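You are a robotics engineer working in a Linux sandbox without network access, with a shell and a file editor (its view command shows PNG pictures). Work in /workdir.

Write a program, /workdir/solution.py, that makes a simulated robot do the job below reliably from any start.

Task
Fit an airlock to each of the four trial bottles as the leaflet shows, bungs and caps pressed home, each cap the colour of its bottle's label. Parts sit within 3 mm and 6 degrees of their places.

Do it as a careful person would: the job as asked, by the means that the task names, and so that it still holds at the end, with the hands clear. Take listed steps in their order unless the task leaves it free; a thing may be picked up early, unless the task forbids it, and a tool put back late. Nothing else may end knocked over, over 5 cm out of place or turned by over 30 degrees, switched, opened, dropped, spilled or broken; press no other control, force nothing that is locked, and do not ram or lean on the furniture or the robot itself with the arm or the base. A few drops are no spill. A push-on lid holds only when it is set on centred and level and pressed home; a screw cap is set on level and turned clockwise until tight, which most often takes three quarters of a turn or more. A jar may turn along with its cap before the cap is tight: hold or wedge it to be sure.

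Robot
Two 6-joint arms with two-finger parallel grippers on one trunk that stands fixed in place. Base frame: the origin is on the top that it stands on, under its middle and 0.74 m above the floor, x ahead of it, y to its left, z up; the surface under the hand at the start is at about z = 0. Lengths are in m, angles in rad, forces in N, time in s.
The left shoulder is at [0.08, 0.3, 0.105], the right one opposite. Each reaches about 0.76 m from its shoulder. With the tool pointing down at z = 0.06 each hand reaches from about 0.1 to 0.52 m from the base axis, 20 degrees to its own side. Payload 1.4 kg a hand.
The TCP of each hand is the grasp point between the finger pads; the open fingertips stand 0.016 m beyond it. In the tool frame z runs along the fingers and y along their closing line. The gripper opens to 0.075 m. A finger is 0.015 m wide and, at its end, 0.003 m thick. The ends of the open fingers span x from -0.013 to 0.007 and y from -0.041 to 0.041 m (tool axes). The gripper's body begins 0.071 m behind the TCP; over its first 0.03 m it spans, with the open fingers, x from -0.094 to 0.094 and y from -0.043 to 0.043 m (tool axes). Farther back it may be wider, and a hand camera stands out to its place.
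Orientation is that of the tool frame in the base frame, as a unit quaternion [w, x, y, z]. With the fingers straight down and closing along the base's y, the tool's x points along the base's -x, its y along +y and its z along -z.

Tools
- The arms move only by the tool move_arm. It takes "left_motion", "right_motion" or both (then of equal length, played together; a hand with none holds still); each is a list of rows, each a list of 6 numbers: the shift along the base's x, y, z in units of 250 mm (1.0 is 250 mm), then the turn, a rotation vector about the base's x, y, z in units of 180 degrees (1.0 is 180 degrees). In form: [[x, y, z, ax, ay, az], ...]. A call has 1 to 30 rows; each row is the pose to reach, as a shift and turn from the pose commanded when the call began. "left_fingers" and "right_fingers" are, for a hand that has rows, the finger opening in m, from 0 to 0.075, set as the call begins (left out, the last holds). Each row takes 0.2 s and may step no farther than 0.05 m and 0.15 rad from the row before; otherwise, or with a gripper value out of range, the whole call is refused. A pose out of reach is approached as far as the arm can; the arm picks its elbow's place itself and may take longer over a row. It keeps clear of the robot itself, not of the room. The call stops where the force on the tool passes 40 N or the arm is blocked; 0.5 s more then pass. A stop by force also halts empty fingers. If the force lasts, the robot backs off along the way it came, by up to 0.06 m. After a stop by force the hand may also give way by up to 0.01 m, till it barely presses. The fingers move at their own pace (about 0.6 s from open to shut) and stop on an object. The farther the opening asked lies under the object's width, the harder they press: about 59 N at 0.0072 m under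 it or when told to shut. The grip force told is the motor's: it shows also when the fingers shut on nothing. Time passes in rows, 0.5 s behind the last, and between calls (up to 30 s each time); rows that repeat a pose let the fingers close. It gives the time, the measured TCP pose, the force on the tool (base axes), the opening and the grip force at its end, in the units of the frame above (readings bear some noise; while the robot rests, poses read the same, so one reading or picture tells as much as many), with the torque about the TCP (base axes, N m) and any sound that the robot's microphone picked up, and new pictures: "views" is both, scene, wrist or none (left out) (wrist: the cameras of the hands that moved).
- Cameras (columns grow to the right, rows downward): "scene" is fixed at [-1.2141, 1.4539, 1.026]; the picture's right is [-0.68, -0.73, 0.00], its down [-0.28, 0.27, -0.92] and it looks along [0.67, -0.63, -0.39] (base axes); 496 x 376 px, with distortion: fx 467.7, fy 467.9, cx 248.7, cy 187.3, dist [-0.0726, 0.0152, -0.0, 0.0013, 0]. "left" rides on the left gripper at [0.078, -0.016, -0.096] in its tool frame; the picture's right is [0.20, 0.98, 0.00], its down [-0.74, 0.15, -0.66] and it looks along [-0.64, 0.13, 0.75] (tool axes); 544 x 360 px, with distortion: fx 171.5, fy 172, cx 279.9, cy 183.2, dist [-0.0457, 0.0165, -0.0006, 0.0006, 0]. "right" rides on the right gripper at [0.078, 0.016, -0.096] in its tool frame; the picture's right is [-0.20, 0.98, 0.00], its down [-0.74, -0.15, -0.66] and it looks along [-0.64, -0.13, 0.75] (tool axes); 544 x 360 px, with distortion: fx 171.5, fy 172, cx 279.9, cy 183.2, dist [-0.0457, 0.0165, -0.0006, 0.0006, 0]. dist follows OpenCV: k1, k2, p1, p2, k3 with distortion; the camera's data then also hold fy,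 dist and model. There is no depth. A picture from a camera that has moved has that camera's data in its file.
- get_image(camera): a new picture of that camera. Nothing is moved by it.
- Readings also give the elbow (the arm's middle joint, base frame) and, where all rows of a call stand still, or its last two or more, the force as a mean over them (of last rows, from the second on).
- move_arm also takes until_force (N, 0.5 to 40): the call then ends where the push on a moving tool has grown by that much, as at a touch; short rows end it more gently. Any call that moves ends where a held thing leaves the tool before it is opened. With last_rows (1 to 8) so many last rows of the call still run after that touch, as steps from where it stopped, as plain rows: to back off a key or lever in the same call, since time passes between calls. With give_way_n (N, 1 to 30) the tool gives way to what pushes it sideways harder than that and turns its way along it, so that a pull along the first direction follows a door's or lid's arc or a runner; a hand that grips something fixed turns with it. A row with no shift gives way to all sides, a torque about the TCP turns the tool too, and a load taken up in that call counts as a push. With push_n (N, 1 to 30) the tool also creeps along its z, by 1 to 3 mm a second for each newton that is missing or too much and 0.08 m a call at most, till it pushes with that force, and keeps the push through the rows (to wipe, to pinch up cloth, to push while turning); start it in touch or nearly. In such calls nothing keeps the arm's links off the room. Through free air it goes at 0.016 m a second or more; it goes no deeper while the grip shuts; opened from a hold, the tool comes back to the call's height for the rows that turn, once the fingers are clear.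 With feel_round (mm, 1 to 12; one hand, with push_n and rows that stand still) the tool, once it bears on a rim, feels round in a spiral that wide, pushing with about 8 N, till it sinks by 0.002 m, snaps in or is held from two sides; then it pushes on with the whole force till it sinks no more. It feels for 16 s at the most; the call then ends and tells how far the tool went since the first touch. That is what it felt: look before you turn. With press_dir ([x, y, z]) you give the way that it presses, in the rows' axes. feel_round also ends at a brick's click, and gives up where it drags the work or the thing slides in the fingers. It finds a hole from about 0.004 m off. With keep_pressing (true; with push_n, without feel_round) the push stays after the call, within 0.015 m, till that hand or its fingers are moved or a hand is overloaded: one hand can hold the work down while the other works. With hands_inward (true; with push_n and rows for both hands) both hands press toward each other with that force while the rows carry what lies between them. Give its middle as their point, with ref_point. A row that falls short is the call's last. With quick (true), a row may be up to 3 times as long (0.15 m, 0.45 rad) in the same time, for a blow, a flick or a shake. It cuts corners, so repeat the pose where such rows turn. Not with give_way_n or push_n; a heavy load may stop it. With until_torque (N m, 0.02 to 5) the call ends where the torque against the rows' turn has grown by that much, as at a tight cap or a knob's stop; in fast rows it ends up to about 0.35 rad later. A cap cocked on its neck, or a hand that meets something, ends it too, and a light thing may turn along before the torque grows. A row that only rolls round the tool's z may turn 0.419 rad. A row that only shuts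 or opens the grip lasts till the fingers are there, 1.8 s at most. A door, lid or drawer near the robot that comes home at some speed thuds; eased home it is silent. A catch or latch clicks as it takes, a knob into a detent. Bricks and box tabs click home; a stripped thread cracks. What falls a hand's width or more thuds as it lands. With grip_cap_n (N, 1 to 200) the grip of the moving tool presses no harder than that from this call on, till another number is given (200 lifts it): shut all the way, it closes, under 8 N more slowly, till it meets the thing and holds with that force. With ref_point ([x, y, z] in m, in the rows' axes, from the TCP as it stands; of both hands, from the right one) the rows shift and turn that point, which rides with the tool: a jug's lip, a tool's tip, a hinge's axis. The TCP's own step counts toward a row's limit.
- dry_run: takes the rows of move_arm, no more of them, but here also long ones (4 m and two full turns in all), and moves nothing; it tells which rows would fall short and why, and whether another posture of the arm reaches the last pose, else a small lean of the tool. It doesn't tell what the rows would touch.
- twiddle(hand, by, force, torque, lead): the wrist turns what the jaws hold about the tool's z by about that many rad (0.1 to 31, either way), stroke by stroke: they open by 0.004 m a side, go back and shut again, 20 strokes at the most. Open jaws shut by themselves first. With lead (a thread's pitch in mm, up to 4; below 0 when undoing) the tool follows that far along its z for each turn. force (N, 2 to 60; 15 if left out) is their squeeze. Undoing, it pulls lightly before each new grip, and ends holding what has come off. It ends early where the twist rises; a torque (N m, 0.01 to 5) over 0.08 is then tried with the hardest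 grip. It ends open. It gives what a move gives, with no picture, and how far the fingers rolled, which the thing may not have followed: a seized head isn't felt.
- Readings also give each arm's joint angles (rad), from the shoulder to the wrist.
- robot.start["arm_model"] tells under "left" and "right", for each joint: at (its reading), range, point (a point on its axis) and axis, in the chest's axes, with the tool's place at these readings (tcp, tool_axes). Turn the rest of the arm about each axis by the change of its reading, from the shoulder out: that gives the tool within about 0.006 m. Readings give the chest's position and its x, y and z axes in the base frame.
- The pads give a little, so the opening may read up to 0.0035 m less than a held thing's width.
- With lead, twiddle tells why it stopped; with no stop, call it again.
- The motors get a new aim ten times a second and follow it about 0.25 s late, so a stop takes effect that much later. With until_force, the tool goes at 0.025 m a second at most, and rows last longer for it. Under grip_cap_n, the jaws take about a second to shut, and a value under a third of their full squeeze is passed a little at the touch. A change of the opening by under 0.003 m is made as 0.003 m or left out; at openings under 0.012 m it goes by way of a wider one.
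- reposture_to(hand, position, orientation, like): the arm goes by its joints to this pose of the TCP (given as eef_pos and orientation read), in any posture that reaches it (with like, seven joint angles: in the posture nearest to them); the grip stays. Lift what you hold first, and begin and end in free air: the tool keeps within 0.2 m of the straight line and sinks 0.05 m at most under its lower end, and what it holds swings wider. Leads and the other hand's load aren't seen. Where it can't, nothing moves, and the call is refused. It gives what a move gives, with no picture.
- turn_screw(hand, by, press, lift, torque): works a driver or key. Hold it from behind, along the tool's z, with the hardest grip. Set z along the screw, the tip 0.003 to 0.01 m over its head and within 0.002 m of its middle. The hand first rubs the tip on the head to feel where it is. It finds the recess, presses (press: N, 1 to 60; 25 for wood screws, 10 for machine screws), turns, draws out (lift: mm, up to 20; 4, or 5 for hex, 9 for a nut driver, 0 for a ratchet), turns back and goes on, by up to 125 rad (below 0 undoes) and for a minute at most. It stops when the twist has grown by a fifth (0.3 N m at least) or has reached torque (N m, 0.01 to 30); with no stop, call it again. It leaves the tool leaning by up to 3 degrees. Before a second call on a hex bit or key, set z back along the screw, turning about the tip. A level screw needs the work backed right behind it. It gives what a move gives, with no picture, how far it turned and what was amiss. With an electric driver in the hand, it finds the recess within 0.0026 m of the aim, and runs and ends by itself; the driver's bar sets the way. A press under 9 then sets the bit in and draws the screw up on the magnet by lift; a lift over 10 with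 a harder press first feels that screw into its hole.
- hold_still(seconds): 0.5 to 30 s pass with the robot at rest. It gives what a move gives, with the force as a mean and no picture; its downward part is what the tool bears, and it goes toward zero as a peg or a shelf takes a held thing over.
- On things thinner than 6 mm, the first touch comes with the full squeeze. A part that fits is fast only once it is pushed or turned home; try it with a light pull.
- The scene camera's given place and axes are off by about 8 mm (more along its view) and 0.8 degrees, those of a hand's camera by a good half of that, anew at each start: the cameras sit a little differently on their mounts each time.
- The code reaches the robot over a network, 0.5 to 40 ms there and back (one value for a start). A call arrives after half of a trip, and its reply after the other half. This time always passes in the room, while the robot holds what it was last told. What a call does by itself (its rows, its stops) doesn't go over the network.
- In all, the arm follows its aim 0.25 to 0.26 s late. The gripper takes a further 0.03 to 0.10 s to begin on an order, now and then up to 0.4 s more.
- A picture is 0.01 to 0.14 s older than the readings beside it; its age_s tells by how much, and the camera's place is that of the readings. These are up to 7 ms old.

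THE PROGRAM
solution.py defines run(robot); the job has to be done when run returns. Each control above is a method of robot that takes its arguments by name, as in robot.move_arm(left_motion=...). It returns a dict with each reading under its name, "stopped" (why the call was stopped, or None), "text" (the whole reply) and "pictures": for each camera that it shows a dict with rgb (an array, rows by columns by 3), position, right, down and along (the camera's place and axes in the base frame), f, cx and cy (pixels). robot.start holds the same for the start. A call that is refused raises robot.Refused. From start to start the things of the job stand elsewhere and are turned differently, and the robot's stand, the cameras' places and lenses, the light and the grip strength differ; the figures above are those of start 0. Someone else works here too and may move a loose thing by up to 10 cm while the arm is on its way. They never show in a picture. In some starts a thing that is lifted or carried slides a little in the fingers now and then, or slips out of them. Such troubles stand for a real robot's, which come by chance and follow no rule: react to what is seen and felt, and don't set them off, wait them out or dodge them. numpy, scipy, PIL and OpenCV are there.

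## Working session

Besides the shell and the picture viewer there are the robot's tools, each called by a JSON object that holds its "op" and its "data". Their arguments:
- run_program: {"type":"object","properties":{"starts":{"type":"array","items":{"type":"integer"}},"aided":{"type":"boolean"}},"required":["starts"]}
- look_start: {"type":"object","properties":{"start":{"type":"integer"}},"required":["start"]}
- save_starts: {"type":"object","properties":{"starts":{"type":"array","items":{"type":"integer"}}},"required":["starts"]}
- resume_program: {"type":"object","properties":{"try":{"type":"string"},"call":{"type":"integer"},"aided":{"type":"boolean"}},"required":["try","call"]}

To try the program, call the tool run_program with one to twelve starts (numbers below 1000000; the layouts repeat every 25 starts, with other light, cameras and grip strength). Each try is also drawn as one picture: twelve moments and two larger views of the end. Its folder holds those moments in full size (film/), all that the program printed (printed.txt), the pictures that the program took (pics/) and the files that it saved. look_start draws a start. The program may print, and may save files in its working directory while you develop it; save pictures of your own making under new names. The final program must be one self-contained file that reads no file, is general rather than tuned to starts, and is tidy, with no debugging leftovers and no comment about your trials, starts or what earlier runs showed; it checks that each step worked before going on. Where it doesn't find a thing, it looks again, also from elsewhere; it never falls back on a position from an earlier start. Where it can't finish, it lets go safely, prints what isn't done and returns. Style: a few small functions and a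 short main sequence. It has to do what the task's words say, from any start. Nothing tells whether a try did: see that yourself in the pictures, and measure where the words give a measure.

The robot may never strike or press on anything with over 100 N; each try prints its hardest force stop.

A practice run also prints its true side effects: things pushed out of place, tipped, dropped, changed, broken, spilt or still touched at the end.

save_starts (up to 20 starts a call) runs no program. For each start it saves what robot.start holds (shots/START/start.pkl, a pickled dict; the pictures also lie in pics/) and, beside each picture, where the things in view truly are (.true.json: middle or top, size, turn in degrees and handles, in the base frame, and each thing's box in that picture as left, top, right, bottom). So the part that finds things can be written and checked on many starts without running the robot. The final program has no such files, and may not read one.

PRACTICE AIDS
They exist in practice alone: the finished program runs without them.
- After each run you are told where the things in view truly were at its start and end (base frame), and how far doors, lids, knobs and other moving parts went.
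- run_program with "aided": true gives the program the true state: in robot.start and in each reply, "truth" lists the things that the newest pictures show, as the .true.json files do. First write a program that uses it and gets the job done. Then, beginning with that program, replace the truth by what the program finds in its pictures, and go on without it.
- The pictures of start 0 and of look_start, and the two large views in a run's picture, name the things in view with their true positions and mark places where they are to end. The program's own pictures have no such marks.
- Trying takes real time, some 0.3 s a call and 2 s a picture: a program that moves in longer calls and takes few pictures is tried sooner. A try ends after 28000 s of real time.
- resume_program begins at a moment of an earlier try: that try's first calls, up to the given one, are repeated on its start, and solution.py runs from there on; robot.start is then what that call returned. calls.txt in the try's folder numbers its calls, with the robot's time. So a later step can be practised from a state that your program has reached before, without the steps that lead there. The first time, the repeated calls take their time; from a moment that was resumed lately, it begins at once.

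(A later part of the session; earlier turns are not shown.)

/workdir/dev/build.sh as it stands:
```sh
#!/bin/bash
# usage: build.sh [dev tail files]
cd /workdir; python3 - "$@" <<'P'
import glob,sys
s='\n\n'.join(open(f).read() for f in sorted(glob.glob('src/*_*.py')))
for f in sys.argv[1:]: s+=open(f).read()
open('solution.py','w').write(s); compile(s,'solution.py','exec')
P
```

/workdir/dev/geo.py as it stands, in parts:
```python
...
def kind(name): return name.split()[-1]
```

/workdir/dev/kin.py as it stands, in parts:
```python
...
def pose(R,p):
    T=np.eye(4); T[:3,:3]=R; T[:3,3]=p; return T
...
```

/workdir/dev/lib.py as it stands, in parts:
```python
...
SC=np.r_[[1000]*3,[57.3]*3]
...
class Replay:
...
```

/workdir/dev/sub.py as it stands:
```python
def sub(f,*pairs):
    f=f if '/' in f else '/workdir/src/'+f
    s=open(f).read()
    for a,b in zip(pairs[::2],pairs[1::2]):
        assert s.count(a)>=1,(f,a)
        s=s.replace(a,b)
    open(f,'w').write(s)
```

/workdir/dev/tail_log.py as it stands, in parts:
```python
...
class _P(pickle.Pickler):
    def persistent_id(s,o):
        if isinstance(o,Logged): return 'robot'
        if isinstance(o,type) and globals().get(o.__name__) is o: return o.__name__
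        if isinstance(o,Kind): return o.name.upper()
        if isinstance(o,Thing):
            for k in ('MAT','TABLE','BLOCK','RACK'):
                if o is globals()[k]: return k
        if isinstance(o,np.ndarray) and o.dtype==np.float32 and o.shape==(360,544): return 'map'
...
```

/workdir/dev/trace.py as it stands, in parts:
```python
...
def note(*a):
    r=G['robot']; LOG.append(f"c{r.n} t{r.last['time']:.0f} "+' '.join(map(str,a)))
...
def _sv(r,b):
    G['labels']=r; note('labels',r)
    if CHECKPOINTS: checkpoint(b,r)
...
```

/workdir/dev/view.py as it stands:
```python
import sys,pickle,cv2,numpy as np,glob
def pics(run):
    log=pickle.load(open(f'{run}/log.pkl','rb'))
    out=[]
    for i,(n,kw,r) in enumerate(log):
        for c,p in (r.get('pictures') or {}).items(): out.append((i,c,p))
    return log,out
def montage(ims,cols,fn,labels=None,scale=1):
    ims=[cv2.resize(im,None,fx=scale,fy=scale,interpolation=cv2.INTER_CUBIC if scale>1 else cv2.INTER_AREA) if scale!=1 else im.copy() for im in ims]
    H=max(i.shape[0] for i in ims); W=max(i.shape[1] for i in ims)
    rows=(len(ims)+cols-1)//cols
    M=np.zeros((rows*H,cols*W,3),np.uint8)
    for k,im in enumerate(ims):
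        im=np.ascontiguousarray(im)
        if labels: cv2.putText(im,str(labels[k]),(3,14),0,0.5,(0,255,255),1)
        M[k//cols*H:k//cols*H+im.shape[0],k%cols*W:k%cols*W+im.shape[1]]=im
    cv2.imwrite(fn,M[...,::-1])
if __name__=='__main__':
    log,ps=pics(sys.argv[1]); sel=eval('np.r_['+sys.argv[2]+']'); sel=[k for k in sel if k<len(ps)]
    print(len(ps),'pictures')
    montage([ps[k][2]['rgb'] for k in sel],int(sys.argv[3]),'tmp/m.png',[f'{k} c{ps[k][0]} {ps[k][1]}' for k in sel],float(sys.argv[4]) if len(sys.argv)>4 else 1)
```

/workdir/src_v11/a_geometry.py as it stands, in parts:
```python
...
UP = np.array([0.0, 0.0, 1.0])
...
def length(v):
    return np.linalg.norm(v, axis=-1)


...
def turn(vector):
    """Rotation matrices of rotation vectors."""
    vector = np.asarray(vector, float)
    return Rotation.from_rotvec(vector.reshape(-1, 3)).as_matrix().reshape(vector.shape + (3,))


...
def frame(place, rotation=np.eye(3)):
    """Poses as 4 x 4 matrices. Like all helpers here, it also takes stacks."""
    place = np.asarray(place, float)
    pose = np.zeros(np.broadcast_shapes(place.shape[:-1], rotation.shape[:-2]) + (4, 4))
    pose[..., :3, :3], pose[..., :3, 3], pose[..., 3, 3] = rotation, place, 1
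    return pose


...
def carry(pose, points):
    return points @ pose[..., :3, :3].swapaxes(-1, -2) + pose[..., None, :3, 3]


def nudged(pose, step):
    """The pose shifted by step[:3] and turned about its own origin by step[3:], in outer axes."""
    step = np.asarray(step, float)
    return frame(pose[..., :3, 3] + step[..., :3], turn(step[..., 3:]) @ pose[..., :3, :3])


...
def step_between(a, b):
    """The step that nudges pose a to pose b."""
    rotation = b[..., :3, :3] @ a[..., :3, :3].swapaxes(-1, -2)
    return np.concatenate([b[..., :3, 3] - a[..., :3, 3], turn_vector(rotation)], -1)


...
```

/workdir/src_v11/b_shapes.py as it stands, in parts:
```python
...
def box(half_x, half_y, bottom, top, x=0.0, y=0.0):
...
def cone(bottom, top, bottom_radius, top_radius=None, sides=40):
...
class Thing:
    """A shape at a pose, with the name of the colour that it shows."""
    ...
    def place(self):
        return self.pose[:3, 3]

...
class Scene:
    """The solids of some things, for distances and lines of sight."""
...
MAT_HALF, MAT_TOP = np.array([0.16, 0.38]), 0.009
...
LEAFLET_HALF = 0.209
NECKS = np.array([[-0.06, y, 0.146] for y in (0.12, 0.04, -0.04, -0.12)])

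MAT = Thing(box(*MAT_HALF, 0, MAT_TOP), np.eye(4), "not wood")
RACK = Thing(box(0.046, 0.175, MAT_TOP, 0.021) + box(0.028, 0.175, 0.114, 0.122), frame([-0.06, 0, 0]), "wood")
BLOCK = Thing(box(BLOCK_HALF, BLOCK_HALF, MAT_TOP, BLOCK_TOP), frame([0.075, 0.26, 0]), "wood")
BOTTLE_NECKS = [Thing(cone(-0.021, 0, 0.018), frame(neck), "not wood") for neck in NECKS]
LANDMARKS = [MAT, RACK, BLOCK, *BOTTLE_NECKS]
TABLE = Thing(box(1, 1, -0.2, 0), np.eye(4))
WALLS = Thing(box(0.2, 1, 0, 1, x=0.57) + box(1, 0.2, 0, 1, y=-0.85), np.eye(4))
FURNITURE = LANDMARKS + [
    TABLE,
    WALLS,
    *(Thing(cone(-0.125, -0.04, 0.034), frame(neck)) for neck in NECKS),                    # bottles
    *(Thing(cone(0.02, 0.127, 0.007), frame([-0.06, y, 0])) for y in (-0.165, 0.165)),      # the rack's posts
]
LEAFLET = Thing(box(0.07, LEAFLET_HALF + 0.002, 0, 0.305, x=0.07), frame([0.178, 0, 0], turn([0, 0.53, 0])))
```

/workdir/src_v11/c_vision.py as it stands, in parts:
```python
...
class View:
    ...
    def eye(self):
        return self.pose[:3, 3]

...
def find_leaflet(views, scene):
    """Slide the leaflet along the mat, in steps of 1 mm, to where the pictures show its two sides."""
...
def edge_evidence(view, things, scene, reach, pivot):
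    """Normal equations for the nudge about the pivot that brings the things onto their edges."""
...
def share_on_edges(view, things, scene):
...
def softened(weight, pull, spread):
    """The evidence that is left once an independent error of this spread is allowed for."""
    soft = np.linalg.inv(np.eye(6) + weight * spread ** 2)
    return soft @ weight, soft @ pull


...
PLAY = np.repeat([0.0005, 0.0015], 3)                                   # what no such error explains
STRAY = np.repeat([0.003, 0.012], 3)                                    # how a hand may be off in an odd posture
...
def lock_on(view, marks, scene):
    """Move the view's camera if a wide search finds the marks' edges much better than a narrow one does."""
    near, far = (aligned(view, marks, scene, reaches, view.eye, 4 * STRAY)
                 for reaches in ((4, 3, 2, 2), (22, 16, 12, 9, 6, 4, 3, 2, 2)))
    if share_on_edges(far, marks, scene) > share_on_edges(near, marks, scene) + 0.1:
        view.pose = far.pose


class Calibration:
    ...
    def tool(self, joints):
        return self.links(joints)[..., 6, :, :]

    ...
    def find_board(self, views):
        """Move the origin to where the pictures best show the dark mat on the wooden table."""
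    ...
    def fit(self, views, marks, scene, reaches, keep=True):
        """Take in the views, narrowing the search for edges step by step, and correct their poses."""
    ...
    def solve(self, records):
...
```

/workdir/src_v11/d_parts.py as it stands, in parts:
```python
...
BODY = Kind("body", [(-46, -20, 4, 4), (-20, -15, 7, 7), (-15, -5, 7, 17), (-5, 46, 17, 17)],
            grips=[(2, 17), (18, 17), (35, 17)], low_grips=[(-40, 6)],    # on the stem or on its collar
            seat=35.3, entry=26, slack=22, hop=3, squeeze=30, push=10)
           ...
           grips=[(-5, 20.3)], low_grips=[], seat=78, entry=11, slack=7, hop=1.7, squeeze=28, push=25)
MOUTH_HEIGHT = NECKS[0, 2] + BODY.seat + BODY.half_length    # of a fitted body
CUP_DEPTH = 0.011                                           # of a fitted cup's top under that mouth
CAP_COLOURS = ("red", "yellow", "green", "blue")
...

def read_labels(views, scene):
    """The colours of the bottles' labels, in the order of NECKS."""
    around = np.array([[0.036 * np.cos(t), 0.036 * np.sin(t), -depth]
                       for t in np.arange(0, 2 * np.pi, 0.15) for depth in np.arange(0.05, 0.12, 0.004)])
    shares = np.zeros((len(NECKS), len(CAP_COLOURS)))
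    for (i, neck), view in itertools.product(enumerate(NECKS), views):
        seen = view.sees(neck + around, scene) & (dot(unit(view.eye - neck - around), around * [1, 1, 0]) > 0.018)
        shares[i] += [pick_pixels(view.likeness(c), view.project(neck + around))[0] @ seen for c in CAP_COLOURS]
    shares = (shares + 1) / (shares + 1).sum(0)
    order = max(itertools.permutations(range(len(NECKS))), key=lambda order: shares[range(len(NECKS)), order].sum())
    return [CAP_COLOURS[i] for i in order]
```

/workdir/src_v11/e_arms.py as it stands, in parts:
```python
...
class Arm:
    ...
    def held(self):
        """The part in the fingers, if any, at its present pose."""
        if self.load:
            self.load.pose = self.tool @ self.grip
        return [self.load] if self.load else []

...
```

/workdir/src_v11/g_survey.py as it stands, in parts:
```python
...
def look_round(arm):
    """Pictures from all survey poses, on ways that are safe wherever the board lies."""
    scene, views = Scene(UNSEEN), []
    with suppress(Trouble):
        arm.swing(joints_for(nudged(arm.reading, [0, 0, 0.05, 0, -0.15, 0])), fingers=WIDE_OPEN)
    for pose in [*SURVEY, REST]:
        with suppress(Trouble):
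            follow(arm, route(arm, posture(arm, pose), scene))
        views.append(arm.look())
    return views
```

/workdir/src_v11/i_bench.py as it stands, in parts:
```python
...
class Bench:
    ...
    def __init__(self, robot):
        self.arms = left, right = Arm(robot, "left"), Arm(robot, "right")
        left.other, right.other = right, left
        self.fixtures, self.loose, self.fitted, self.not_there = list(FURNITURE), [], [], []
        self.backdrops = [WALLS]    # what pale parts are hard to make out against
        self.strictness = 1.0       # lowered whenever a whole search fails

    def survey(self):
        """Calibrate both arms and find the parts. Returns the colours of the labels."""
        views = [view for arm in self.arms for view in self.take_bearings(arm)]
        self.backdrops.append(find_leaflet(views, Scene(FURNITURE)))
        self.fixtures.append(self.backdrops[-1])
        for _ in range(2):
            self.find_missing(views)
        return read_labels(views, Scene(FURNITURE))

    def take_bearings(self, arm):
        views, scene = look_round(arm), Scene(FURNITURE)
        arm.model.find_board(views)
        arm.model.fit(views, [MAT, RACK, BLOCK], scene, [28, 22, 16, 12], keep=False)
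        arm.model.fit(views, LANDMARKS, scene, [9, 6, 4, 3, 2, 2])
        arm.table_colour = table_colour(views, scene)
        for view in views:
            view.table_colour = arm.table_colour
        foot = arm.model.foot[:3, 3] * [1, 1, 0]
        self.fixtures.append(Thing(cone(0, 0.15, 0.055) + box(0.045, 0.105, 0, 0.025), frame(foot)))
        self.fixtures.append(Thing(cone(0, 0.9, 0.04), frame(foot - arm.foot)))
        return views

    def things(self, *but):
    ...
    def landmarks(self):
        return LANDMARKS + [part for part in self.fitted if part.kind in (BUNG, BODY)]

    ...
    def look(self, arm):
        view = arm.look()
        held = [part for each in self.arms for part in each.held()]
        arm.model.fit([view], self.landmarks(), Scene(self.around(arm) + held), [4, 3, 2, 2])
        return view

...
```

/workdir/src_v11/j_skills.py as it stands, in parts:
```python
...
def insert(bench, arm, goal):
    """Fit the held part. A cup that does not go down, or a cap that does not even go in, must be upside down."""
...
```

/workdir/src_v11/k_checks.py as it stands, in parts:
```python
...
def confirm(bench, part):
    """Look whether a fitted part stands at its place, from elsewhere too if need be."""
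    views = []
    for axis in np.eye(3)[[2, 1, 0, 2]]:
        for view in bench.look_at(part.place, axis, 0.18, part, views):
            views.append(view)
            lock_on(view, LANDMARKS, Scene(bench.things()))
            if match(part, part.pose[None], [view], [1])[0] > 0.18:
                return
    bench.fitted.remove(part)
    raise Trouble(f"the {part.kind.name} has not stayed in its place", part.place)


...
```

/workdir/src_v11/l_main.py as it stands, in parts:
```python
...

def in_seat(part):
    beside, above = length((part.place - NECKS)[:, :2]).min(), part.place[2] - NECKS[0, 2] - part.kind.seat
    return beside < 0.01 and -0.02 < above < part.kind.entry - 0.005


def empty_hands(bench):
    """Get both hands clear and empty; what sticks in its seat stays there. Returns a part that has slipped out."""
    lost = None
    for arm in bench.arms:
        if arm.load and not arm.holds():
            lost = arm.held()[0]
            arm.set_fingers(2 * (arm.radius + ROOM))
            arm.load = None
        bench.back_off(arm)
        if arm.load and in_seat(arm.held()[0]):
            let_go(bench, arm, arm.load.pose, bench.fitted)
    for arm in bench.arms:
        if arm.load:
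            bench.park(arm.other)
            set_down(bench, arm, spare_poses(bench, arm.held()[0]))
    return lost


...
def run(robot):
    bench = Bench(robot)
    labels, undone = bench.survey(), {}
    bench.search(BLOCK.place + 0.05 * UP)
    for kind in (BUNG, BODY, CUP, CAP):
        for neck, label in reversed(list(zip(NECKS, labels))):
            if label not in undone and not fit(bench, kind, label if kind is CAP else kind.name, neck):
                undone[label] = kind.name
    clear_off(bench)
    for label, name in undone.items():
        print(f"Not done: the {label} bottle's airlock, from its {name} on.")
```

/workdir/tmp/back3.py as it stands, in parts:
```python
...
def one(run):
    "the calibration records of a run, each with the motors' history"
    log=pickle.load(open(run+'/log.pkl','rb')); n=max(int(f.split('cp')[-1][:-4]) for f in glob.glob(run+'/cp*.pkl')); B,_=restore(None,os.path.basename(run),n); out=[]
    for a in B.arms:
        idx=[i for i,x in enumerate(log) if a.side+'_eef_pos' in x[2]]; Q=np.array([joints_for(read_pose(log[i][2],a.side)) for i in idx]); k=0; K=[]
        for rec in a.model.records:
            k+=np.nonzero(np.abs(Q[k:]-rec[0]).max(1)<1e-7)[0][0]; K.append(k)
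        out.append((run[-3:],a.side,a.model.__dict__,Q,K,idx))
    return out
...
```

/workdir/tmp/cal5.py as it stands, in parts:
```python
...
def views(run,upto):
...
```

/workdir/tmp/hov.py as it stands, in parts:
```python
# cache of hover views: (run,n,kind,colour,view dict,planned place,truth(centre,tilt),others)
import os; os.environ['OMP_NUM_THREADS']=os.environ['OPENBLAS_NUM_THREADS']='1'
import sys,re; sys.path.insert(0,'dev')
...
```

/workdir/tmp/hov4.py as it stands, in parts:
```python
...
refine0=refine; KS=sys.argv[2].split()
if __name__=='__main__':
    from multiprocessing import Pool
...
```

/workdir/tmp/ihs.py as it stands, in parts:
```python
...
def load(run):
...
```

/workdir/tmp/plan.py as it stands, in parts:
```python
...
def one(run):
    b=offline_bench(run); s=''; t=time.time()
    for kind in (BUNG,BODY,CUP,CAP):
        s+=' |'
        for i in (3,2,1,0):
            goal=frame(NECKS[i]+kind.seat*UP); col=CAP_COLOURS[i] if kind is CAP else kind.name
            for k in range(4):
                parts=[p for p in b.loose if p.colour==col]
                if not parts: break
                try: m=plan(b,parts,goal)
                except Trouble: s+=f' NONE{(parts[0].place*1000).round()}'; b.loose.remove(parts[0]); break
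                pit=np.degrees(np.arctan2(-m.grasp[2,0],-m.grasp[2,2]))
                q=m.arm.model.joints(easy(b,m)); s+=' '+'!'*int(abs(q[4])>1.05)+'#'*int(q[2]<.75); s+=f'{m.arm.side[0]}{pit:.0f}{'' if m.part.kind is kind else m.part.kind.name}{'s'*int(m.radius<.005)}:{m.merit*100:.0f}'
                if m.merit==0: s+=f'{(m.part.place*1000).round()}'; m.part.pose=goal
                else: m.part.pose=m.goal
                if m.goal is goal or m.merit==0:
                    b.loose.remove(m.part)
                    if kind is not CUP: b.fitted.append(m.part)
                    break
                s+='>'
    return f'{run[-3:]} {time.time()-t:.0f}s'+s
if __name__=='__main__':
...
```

```bash
cd /workdir && export PYTHONPATH=dev:$PYTHONPATH && mkdir -p surv && cat > tmp/cut.py <<'P'
import glob,pickle,os
for f in sorted(glob.glob('runs/03[678]_*/log.pkl')+glob.glob('runs/044_*/log.pkl')):
    log=pickle.load(open(f,'rb'))
    if log[0][2].get('time',1)>0.01: continue
    n=[i for i,(a,k,r) in enumerate(log) if a=='get_image']
    if len(n)<23: continue
    d='surv/'+f.split('/')[1]; os.makedirs(d,exist_ok=True); pickle.dump(log[:n[21]+2],open(d+'/log.pkl','wb'))
P
python3 tmp/cut.py; ls surv | wc -l
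cat > tmp/rack1.py <<'P'
import os; os.environ['OMP_NUM_THREADS']=os.environ['OPENBLAS_NUM_THREADS']='1'
from lib import *
import multiprocessing as mp
cv2.setNumThreads(1)
PLANAR=[0,1,5]
def make(off):
    m=nudged(frame([-0.06,0,0]),[off[0],off[1],0,0,0,off[2]])@frame([0.06,0,0])
    things=[Thing(t.shape,m@t.pose,t.colour) for t in [RACK,*BOTTLE_NECKS,*FURNITURE[-6:]]]
    return things
def rack_step(views,rack,marks,scene,reach,wide):
    pivot=rack[0].place+0.07*UP; weight,pull=np.diag(np.repeat([0.01,0.05],3)**-2.),np.zeros(6)
    for v in views:
        (wr,pr),(wf,pf)=(softened(*edge_evidence(v,m,scene,reach,pivot),PLAY/2) for m in (marks,[MAT,BLOCK]))
        share=wr@np.linalg.inv(wr+wf+np.diag((wide*STRAY)**-2.))
        weight,pull=weight+wr-share@wr,pull+pr-share@(pr+pf)
    step=np.zeros(6); step[PLANAR]=np.linalg.solve(weight[np.ix_(PLANAR,PLANAR)],pull[PLANAR])
    m=nudged(frame(pivot),step)@frame(-pivot)
    for t in rack: t.pose=m@t.pose
def trial(a):
    run,off,wide=a
    R=Replay(run); rack=make(off); fixed=[MAT,BLOCK,TABLE,WALLS]; allv=R.views['left']+R.views['right']
    for h,arm in R.arms.items():
        arm.model.find_board(R.views[h]); arm.model.fit(R.views[h],[MAT,rack[0],BLOCK],Scene(fixed+rack),[28,22,16],False)
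    for reach in (16,12,9,6,4,3,2,2):
        marks=rack[:1] if reach>9 else rack[:5]
        rack_step(allv,rack,marks,Scene(fixed+rack),reach,wide)
        for h,arm in R.arms.items(): arm.model.fit(R.views[h],[MAT,BLOCK]+marks,Scene(fixed+rack),[reach],False)
    return (step_between(RACK.pose,rack[0].pose)*SC)[PLANAR]
if __name__=='__main__':
    runs=sorted(glob.glob('surv/*'))[::int(sys.argv[1])]
    with mp.Pool(2) as p:
        for off,wide in eval(sys.argv[2]):
            t=time.time(); E=np.array(p.map(trial,[(r,np.array(off)/SC[PLANAR],wide) for r in runs]))
            print(off,wide,len(E),'mean',E.mean(0),'sd',E.std(0),'max',np.abs(E).max(0),f'{time.time()-t:.0f}s')
P
python3 tmp/rack1.py 3 "[((0,0,0),1),((4,-1,-1),1),((12,-6,-3),1),((-20,10,5),1),((12,-6,-3),.3)]"
```

```text
48
(0, 0, 0) 1 16 mean [ 0.16 -0.6   0.03] sd [0.31 0.57 0.06] max [1.28 1.97 0.11] 19s
(4, -1, -1) 1 16 mean [ 0.23 -0.64  0.01] sd [0.35 0.54 0.06] max [1.5  1.52 0.11] 19s
(12, -6, -3) 1 16 mean [ 0.46 -0.91 -0.04] sd [0.43 0.72 0.09] max [1.65 2.09 0.21] 20s
(-20, 10, 5) 1 16 mean [-5.58  1.28  2.29] sd [4.31 1.04 1.81] max [12.77  4.25  5.43] 20s
(12, -6, -3) 0.3 16 mean [ 1.58 -2.11 -0.17] sd [1.13 0.95 0.21] max [3.34 3.68 0.57] 19s
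```

```bash
cd /workdir && export PYTHONPATH=dev:$PYTHONPATH && cat > tmp/rack2.py <<'P'
import sys; sys.path.insert(0,'tmp')
from rack1 import *
def rack_step(views,rack,marks,fixed,scene,reach,wide):
    pivot=rack[0].place+0.07*UP; weight,pull=np.diag(np.repeat([0.02,0.1],3)**-2.),np.zeros(6)
    for v in views:
        (wr,pr),(wf,pf)=(softened(*edge_evidence(v,m,scene,reach,pivot),PLAY/2) for m in (marks,fixed))
        share=wr@np.linalg.inv(wr+wf+np.diag((wide*STRAY)**-2.))
        weight,pull=weight+wr-share@wr,pull+pr-share@(pr+pf)
    step=np.zeros(6); step[PLANAR]=np.linalg.solve(weight[np.ix_(PLANAR,PLANAR)],pull[PLANAR])
    m=nudged(frame(pivot),step)@frame(-pivot)
    for t in rack: t.pose=m@t.pose
def trial(a):
    run,off,wide,mode,reaches=a
    R=Replay(run); rack=make(off); fixed=[MAT,BLOCK,TABLE,WALLS]; allv=R.views['left']+R.views['right']
    for h,arm in R.arms.items():
        arm.model.find_board(R.views[h]); arm.model.fit(R.views[h],[MAT,rack[0],BLOCK],Scene(fixed+rack),[28,22],False)
    for reach in reaches:
        marks=rack[:1] if reach>9 or mode=='boards' else rack[:5]
        rack_step(allv,rack,marks,[MAT] if mode=='mat' else [MAT,BLOCK],Scene(fixed+rack),reach,wide)
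        for h,arm in R.arms.items(): arm.model.fit(R.views[h],[MAT,BLOCK]+marks,Scene(fixed+rack),[reach],False)
    return (step_between(RACK.pose,rack[0].pose)*SC)[PLANAR]
if __name__=='__main__':
    runs=sorted(glob.glob('surv/*'))[::int(sys.argv[1])]
    A=(22,22,16,16,12,9,6,4,3,2,2); B=(28,28,22,22,16,16,12,12,9,9,6,6,4,4,3,2,2)
    with mp.Pool(2) as p:
        for off,*rest in eval(sys.argv[2]):
            t=time.time(); E=np.array(p.map(trial,[(r,np.array(off)/SC[PLANAR],*rest) for r in runs]))
            print(off,rest[:2],len(rest[2]),'mean',E.mean(0),'sd',E.std(0),'max',np.abs(E).max(0),f'{time.time()-t:.0f}s')
P
python3 tmp/rack2.py 3 "[((0,0,0),1,'all',A),((0,0,0),1,'mat',A),((0,0,0),1,'boards',A),((0,0,0),3,'all',A),((0,0,0),.4,'all',A),((-20,10,5),1,'all',A),((-20,10,5),3,'all',A),((-20,10,5),1,'all',B),((20,20,-8),1,'all',B)]"
```

```text
(0, 0, 0) [1, 'all'] 11 mean [ 0.19 -0.63  0.03] sd [0.35 0.61 0.06] max [1.49 2.03 0.12] 24s
(0, 0, 0) [1, 'mat'] 11 mean [0.31 0.11 0.01] sd [0.38 1.04 0.07] max [1.61 2.02 0.12] 23s
(0, 0, 0) [1, 'boards'] 11 mean [ 1.34 -0.78  0.08] sd [1.67 1.13 0.17] max [5.12 3.82 0.6 ] 21s
(0, 0, 0) [3, 'all'] 11 mean [ 0.47 -0.92  0.06] sd [0.65 1.08 0.09] max [2.36 4.37 0.31] 25s
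(0, 0, 0) [0.4, 'all'] 11 mean [ 0.11 -0.42  0.02] sd [0.29 0.49 0.06] max [1.09 1.22 0.11] 24s
(-20, 10, 5) [1, 'all'] 11 mean [ 0.02 -0.41  0.09] sd [0.13 0.58 0.07] max [0.3  1.65 0.23] 25s
(-20, 10, 5) [3, 'all'] 11 mean [ 0.67 -0.92  0.14] sd [0.9  1.1  0.24] max [3.12 4.33 0.93] 25s
(-20, 10, 5) [1, 'all'] 17 mean [ 0.12 -0.56  0.02] sd [0.33 0.55 0.05] max [1.29 1.63 0.1 ] 37s
(20, 20, -8) [1, 'all'] 17 mean [ 0.15 -0.52  0.02] sd [0.42 0.51 0.06] max [1.68 1.13 0.1 ] 36s
```

```bash
cd /workdir && export PYTHONPATH=dev:$PYTHONPATH && cat dev/sub.py && python3 - <<'P'
from sub import sub
sub('b_shapes.py',
'''NECKS = np.array([[-0.06, y, 0.146] for y in (0.12, 0.04, -0.04, -0.12)])
''','''NECK_HEIGHT = 0.146
RACK_BERTH = frame([-0.06, 0, 0])
''',
'''RACK = Thing(box(0.046, 0.175, MAT_TOP, 0.021) + box(0.028, 0.175, 0.114, 0.122), frame([-0.06, 0, 0]), "wood")
''','',
'''BOTTLE_NECKS = [Thing(cone(-0.021, 0, 0.018), frame(neck), "not wood") for neck in NECKS]
LANDMARKS = [MAT, RACK, BLOCK, *BOTTLE_NECKS]
''','',
'''FURNITURE = LANDMARKS + [
    TABLE,
    WALLS,
    *(Thing(cone(-0.125, -0.04, 0.034), frame(neck)) for neck in NECKS),                    # bottles
    *(Thing(cone(0.02, 0.127, 0.007), frame([-0.06, y, 0])) for y in (-0.165, 0.165)),      # the rack's posts
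]
''','',
'''frame([0.178, 0, 0], turn([0, 0.53, 0])))
''','''frame([0.178, 0, 0], turn([0, 0.53, 0])))
BOARD = [MAT, BLOCK]
FURNITURE = BOARD + [TABLE, WALLS]


class Rack:
    """The rack and its bottles at a pose. Its marks are the parts with edges fit to measure by, the boards first."""

    def __init__(self, pose):
        self.pose = pose
        self.necks = carry(pose, np.array([[0, y, NECK_HEIGHT] for y in (0.12, 0.04, -0.04, -0.12)]))
        self.marks = [Thing(box(0.046, 0.175, MAT_TOP, 0.021) + box(0.028, 0.175, 0.114, 0.122), pose, "wood"),
                      *(Thing(cone(-0.021, 0, 0.018), frame(neck), "not wood") for neck in self.necks)]
        bottles = [Thing(cone(-0.125, -0.04, 0.034), frame(neck)) for neck in self.necks]
        posts = [Thing(cone(0.02, 0.127, 0.007), pose @ frame([0, y, 0])) for y in (-0.165, 0.165)]
        self.things = self.marks + bottles + posts
''')
sub('d_parts.py',
'MOUTH_HEIGHT = NECKS[0, 2] + BODY.seat + BODY.half_length    #','MOUTH_HEIGHT = NECK_HEIGHT + BODY.seat + BODY.half_length    #',
'''def read_labels(views, scene):
    """The colours of the bottles' labels, in the order of NECKS."""''','''def read_labels(necks, views, scene):
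    """The colours of the labels on the bottles with these necks."""''',
'np.zeros((len(NECKS), len(CAP_COLOURS)))','np.zeros((len(necks), len(CAP_COLOURS)))',
'enumerate(NECKS), views','enumerate(necks), views',
'range(len(NECKS))), key=lambda order: shares[range(len(NECKS)), order]','range(len(necks))), key=lambda order: shares[range(len(necks)), order]')
sub('g_survey.py',
'''        views.append(arm.look())
    return views
''','''        views.append(arm.look())
    return views


def slide_on_board(marks, views, scene, reach, pivot):
    """The level nudge that brings the marks onto their edges, judged in each view against the board's edges."""
    weight, pull, level = np.diag(np.repeat([0.02, 0.1], 3) ** -2), np.zeros(6), np.eye(6)[[0, 1, 5]]
    for view in views:
        own, board = (softened(*edge_evidence(view, things, scene, reach, pivot), PLAY / 2)
                      for things in (marks, BOARD))
        camera_share = own[0] @ np.linalg.inv(own[0] + board[0] + np.diag((STRAY * min(reach / 10, 1)) ** -2))
        weight, pull = weight + own[0] - camera_share @ own[0], pull + own[1] - camera_share @ (own[1] + board[1])
    return np.linalg.solve(level @ weight @ level.T, level @ pull) @ level


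def find_rack(rounds):
    """Find the board and the rack in each arm's views, calibrating the arms roughly on the way.

    The rack is taken to be in its berth unless the views clearly show it elsewhere.
    """
    rack = berthed = Rack(RACK_BERTH)
    for arm, views in rounds.items():
        arm.model.find_board(views)
        arm.model.fit(views, BOARD + rack.marks[:1], Scene(FURNITURE + rack.things), [28, 22], keep=False)
    for reach in np.repeat([28, 22, 16, 12, 9, 6, 4, 3, 2], 2):
        marks, scene = rack.marks[:1] if reach > 9 else rack.marks, Scene(FURNITURE + rack.things)
        for arm, views in rounds.items():
            arm.model.fit(views, BOARD + marks, scene, [reach], keep=False)
        rack = Rack(nudged(rack.pose, slide_on_board(marks, sum(rounds.values(), []), scene, reach, rack.pose[:3, 3])))
    return rack if length(rack.necks - berthed.necks).max() > 0.0025 else berthed
''')
sub('i_bench.py',
'''        self.backdrops = [WALLS] ''','''        self.rack = None
        self.backdrops = [WALLS] ''',
'''        """Calibrate both arms and find the parts. Returns the colours of the labels."""
        views = [view for arm in self.arms for view in self.take_bearings(arm)]
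        self.backdrops.append(find_leaflet(views, Scene(FURNITURE)))
''','''        """Calibrate both arms and find the rack, the leaflet and the parts. Returns the colours of the labels."""
        rounds = {arm: look_round(arm) for arm in self.arms}
        self.rack = find_rack(rounds)
        self.fixtures += self.rack.things
        views, scene = sum(rounds.values(), []), Scene(self.fixtures)
        for arm in self.arms:
            self.take_bearings(arm, rounds[arm], scene)
        self.backdrops.append(find_leaflet(views, scene))
''',
'read_labels(views, Scene(FURNITURE))','read_labels(self.rack.necks, views, scene)',
'''    def take_bearings(self, arm):
        views, scene = look_round(arm), Scene(FURNITURE)
        arm.model.find_board(views)
        arm.model.fit(views, [MAT, RACK, BLOCK], scene, [28, 22, 16, 12], keep=False)
        arm.model.fit(views, LANDMARKS, scene, [9, 6, 4, 3, 2, 2])
''','''    def take_bearings(self, arm, views, scene):
        arm.model.fit(views, self.landmarks(), scene, [9, 6, 4, 3, 2, 2])
''',
'''frame(foot - arm.foot)))
        return views
''','''frame(foot - arm.foot)))
''',
'return LANDMARKS + [part','return BOARD + self.rack.marks + [part')
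sub('k_checks.py','lock_on(view, LANDMARKS, Scene','lock_on(view, BOARD + bench.rack.marks, Scene')
sub('l_main.py',
'''def in_seat(part):
    beside, above = length((part.place - NECKS)[:, :2]).min(), part.place[2] - NECKS[0, 2] - part.kind.seat''',
'''def in_seat(part, necks):
    beside, above = length((part.place - necks)[:, :2]).min(), part.place[2] - NECK_HEIGHT - part.kind.seat''',
'in_seat(arm.held()[0])','in_seat(arm.held()[0], bench.rack.necks)',
'zip(NECKS, labels)','zip(bench.rack.necks, labels)')
P
grep -n "NECKS\|LANDMARKS\|RACK\b" src/*.py
sed -i "s/for k in ('MAT','TABLE','BLOCK','RACK')/for k in ('MAT','TABLE','BLOCK')/" dev/tail_log.py
cat > tmp/rack3.py <<'P'
import os; os.environ['OMP_NUM_THREADS']=os.environ['OPENBLAS_NUM_THREADS']='1'
from lib import *
import multiprocessing as mp
cv2.setNumThreads(1)
TRUE=RACK_BERTH.copy()
def trial(a):
    run,off=a
    import lib
    lib.RACK_BERTH=nudged(TRUE,np.array([off[0],off[1],0,0,0,off[2]])/SC)
    R=Replay(run); rounds={R.arms[h]:R.views[h] for h in R.arms}; t=time.process_time()
    rack=find_rack(rounds); S=Scene(FURNITURE+rack.things)
    for arm,v in rounds.items(): arm.model.fit(v,BOARD+rack.marks,S,[9,6,4,3,2,2])
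    t=time.process_time()-t
    O=Replay(run); r0=Rack(TRUE); S=Scene(FURNITURE+r0.things); d=[]
    for h,arm in O.arms.items():
        arm.model.find_board(O.views[h]); arm.model.fit(O.views[h],BOARD+r0.marks[:1],S,[28,22,16,12],False); arm.model.fit(O.views[h],BOARD+r0.marks,S,[9,6,4,3,2,2])
        q=np.array([v.joints for v in O.views[h]]); d.append(1000*length(arm.model.tool(q)[:,:3,3]-R.arms[h].model.tool(q)[:,:3,3]).max())
    return np.r_[(step_between(TRUE,rack.pose)*SC)[[0,1,5]],max(d),t]
if __name__=='__main__':
    runs=sorted(glob.glob('surv/*'))[::int(sys.argv[1])]
    with mp.Pool(2) as p:
        for off in eval(sys.argv[2]):
            E=np.array(p.map(trial,[(r,off) for r in runs]))
            print(off,len(E),'mean',E.mean(0),'sd',E.std(0),'max',np.abs(E).max(0),[(r[-3:],e[:4]) for r,e in zip(runs,E) if e[3]>1.5 or np.abs(e[:2]).max()>1.5])
P
python3 tmp/rack3.py 1 "[(0,0,0),(4,-1,-1),(-18,12,6)]"
```

```text
def sub(f,*pairs):
    f=f if '/' in f else '/workdir/src/'+f
    s=open(f).read()
    for a,b in zip(pairs[::2],pairs[1::2]):
        assert s.count(a)>=1,(f,a)
        s=s.replace(a,b)
    open(f,'w').write(s)
Still running in the background as job /tmp/bash_jobs.1000/9079f52a6dd5 (pid 21785).
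```

```bash
cat /tmp/bash_jobs.1000/9079f52a6dd5/stdout | tail -5; cat /tmp/bash_jobs.1000/9079f52a6dd5/stderr | tail; ps aux --sort=-%cpu | head -5 | cut -c1-150; free -m
```

```text
Shell command timed out.
Tool interaction exceeded 880.0 seconds.
```

```bash

```

```text
(no output)
```

```bash
cd /workdir; ps aux --sort=-%cpu | head -5 | cut -c1-150; free -m; df -h . | tail -1; cat /tmp/bash_jobs.1000/9079f52a6dd5/stdout | tail -4; cat /tmp/bash_jobs.1000/9079f52a6dd5/stderr | tail -5; md5sum solution.py final_v11.py; diff -rq src src_v11
```

```text
USER       PID %CPU %MEM    VSZ   RSS TTY      STAT START   TIME COMMAND
root        51  0.6  0.0      0     0 ?        S    Jan01  15:06 [kswapd0]
root     22021  0.3  0.0      0     0 ?        I    09:14   0:03 [kworker/0:2-virtio_vsock]
root         1  0.3  0.3  67120 12944 ?        S<Ll Jan01   8:22 /process_api --firecracker-init --addr 0.0.0.0:2024 --max-ws-buffer-size 32768 --bloc
               total        used        free      shared  buff/cache   available
Mem:            3984         293        3771          13          87        3691
Swap:              0           0           0
/dev/vda        252G   25G   57G  31% /
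    for a,b in zip(pairs[::2],pairs[1::2]):
        assert s.count(a)>=1,(f,a)
        s=s.replace(a,b)
    open(f,'w').write(s)
cb4077659a2c782701ff46405ee28e76  solution.py
cb4077659a2c782701ff46405ee28e76  final_v11.py
Files src/b_shapes.py and src_v11/b_shapes.py differ
Files src/d_parts.py and src_v11/d_parts.py differ
Files src/g_survey.py and src_v11/g_survey.py differ
Files src/i_bench.py and src_v11/i_bench.py differ
Files src/k_checks.py and src_v11/k_checks.py differ
Files src/l_main.py and src_v11/l_main.py differ
```

```bash
cd /workdir && export PYTHONPATH=dev:$PYTHONPATH && sed -i 's/mp.Pool(2)/mp.Pool(2,maxtasksperchild=1)/; s/for r in runs\]))/for r in runs],1))/' tmp/rack3.py && ulimit -v 3000000 && time timeout 500 python3 tmp/rack3.py 1 "[(0,0,0),(4,-1,-1),(-18,12,6)]"
```

```text
(0, 0, 0) 48 mean [ 0.    0.    0.    1.23 10.04] sd [0.   0.   0.   1.31 0.15] max [ 0.    0.    0.    5.83 10.35] [('104', array([0.  , 0.  , 0.  , 1.52])), ('120', array([0.  , 0.  , 0.  , 5.83])), ('307', array([0.  , 0.  , 0.  , 2.38])), ('316', array([0.  , 0.  , 0.  , 2.45])), ('320', array([0.  , 0.  , 0.  , 1.99])), ('322', array([0.  , 0.  , 0.  , 2.46])), ('306', array([0.  , 0.  , 0.  , 1.66])), ('308', array([0.  , 0.  , 0.  , 5.29])), ('309', array([0.  , 0.  , 0.  , 2.21])), ('345', array([0.  , 0.  , 0.  , 5.42])), ('416', array([0.  , 0.  , 0.  , 2.25])), ('417', array([0.  , 0.  , 0.  , 1.56])), ('420', array([0.  , 0.  , 0.  , 2.35]))]
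real	8m20.015s
user	16m3.721s
sys	0m7.474s
```

```bash
cd /workdir && export PYTHONPATH=dev:$PYTHONPATH && cat > tmp/rack4.py <<'P'
import os; os.environ['OMP_NUM_THREADS']=os.environ['OPENBLAS_NUM_THREADS']='1'
from lib import *
import multiprocessing as mp
cv2.setNumThreads(1)
def last_models(run):
    class Any:
        pass
    class U(pickle.Unpickler):
        def persistent_load(s,k): return globals().get(k) if isinstance(globals().get(k),type) else None
    f=max(glob.glob(run.replace('surv','runs')+'/cp*.pkl'),key=lambda f:int(f.split('cp')[-1][:-4]))
    return {a.side:a.model for a in U(open(f,'rb')).load()[0]['arms']}
def trial(run):
    R=Replay(run); rounds={R.arms[h]:R.views[h] for h in R.arms}
    rack=find_rack(rounds); S=Scene(FURNITURE+rack.things); M=BOARD+rack.marks
    for arm,v in rounds.items(): arm.model.fit(v,M,S,[9,6,4,3,2,2])
    O=Replay(run); L=last_models(run); out=run[5:]
    for h,arm in O.arms.items():
        arm.model.find_board(O.views[h]); arm.model.fit(O.views[h],BOARD+rack.marks[:1],S,[28,22,16,12],False); arm.model.fit(O.views[h],M,S,[9,6,4,3,2,2])
        q=np.array([r[0] for r in L[h].records[11:]]); e=lambda m:1000*length(m.tool(q)[:,:3,3]-L[h].tool(q)[:,:3,3]).mean()
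        sh=lambda V:np.mean([share_on_edges(v,M,S) for v in V])
        out+=f' | {h[0]} old {sh(O.views[h]):.3f} {e(arm.model):.1f}mm new {sh(R.views[h]):.3f} {e(R.arms[h].model):.1f}mm'
    return out
if __name__=='__main__':
    runs=[r for r in sorted(glob.glob('surv/*')) if r[-3:] in sys.argv[1]]
    with mp.Pool(2,maxtasksperchild=1) as p: print(*p.map(trial,runs,1),sep='\n')
P
ulimit -v 3000000; time timeout 500 python3 tmp/rack4.py "120 307 316 320 322 306 308 309 345 416 420"
```

```text
036_start120 | l old 0.592 1.6mm new 0.587 1.4mm | r old 0.439 3.0mm new 0.469 1.9mm
037_start307 | l old 0.422 2.0mm new 0.458 1.2mm | r old 0.419 2.3mm new 0.413 2.8mm
037_start316 | l old 0.613 1.2mm new 0.613 1.2mm | r old 0.442 1.7mm new 0.468 1.5mm
037_start320 | l old 0.502 0.9mm new 0.496 0.7mm | r old 0.427 3.6mm new 0.440 4.1mm
037_start322 | l old 0.467 1.7mm new 0.470 1.4mm | r old 0.490 2.2mm new 0.512 2.0mm
038_start306 | l old 0.532 1.0mm new 0.533 1.0mm | r old 0.598 1.1mm new 0.590 1.4mm
038_start308 | l old 0.529 1.0mm new 0.530 1.0mm | r old 0.397 1.7mm new 0.423 4.5mm
038_start309 | l old 0.477 1.4mm new 0.477 1.4mm | r old 0.459 2.2mm new 0.454 0.8mm
038_start316 | l old 0.609 1.2mm new 0.609 1.2mm | r old 0.457 1.1mm new 0.452 1.1mm
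038_start320 | l old 0.496 1.1mm new 0.494 1.0mm | r old 0.404 3.2mm new 0.411 3.5mm
038_start345 | l old 0.508 1.0mm new 0.506 0.6mm | r old 0.439 2.0mm new 0.468 2.1mm
044_start416 | l old 0.577 1.8mm new 0.577 1.8mm | r old 0.456 1.4mm new 0.478 1.4mm
044_start420 | l old 0.520 0.8mm new 0.516 0.7mm | r old 0.497 2.9mm new 0.428 3.9mm
real	1m25.859s
user	2m36.931s
sys	0m1.228s
```

```bash
cd /workdir && export PYTHONPATH=dev:$PYTHONPATH && ulimit -v 3000000; time timeout 560 python3 tmp/rack3.py 3 "[(4,-1,-1),(-18,12,6),(15,-15,-4)]"
```

```text
(4, -1, -1) 16 mean [ 0.18 -0.52  0.01  1.07 10.68] sd [0.37 0.55 0.06 0.78 0.2 ] max [ 1.57  1.43  0.09  3.35 10.99] [('108', array([ 0.11, -1.43, -0.05,  1.66])), ('314', array([ 0.26, -1.16, -0.08,  1.58])), ('309', array([-0.03, -1.36,  0.03,  2.33])), ('412', array([ 1.57, -0.02, -0.07,  3.35]))]
(-18, 12, 6) 16 mean [ 0.12 -0.44  0.01  1.   10.77] sd [0.27 0.5  0.06 0.5  0.34] max [ 1.09  1.28  0.09  2.06 11.47] [('309', array([-0.11, -1.28,  0.04,  2.06])), ('412', array([ 1.09, -0.11, -0.09,  2.01])), ('415', array([ 0.19, -0.61,  0.07,  1.54]))]
(15, -15, -4) 16 mean [ 0.2  -0.6   0.01  1.16 10.48] sd [0.37 0.61 0.06 0.84 0.12] max [ 1.57  1.55  0.09  3.35 10.76] [('108', array([ 0.13, -1.55, -0.05,  1.8 ])), ('115', array([ 0.35, -1.28, -0.05,  1.72])), ('314', array([ 0.32, -1.39, -0.08,  1.88])), ('309', array([-0.02, -1.36,  0.02,  2.51])), ('412', array([ 1.57, -0.04, -0.08,  3.35]))]
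real	5m1.900s
user	9m51.405s
sys	0m4.512s
```

```bash
cd /workdir && export PYTHONPATH=dev:$PYTHONPATH && python3 - <<'P'
from sub import sub
sub('/workdir/dev/trace.py',"G['labels']=r; note('labels',r)","G['labels']=r; note('labels',r,'rack',(step_between(RACK_BERTH,b.rack.pose)*SC)[[0,1,5]])")
P
cp -r src src_v12 && dev/build.sh dev/tail_log.py dev/trace.py; cat dev/sum.py | head -30
```

```text
import sys,re; sys.path.insert(0,'dev')
from lib import *
exec(open('dev/tail_log.py').read())
from collections import Counter
for run in sorted(r for p in sys.argv[1].split(',') for r in glob.glob(f'runs/{p}*')):
    name=os.path.basename(run); T=open(run+'/trace.txt').read().splitlines(); tr=Counter(); first={}
    for l in T:
        if 'TROUBLE' in l: k=l.split('TROUBLE ')[1][:60]; tr[k]+=1; first.setdefault(k,l.split()[0])
    s=f"{name[4:]} {T[-1].split()[0][:8]} fit {sum('FIT' in l and 'True' in l for l in T)} slidefail {sum('slide False' in l for l in T)} regrip {sum('REGRIP' in l for l in T)} detour {sum('DETOUR' in l for l in T)} replan {sum('close False' in l for l in T)} looks {sum('missing' in l for l in T)} alone {sum('hand 1' in l for l in T)}"
    log=pickle.load(open(run+'/log.pkl','rb')); cps=sorted(int(f.split('cp')[-1][:-4]) for f in glob.glob(run+'/cp*')); cups={}; rack=[]
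    if cps:
        B,_=restore(None,name,cps[0]); o=board_origin(B)
        for n,kw,r in log:
            for t in r.get('truth',[]):
                p=np.array(t['centre'])-o; k=np.argmin(length(NECKS[:,:2]-p[:2]))
                if t['name'].endswith('cup') and .19<p[2]<.231 and length(p[:2]-NECKS[k,:2])<.012: cups[k]=((p-NECKS[k])[:2]*1000).round().astype(int).tolist()
                if 'stand' in t['name']: rack=((p[:2]-[-.06,0])*1000).round().astype(int).tolist()+[t['yaw']]
    print(s,'cups',*[str(cups.get(k,'-')).replace(' ','') for k in range(4)],'rack',*rack)
    for k,v in tr.items(): print('     ',first[k],f'{v}x',k)
    if any('Traceback' in l or 'Error' in l for l in T): print('      ',*T[-4:],sep='\n       ')
```

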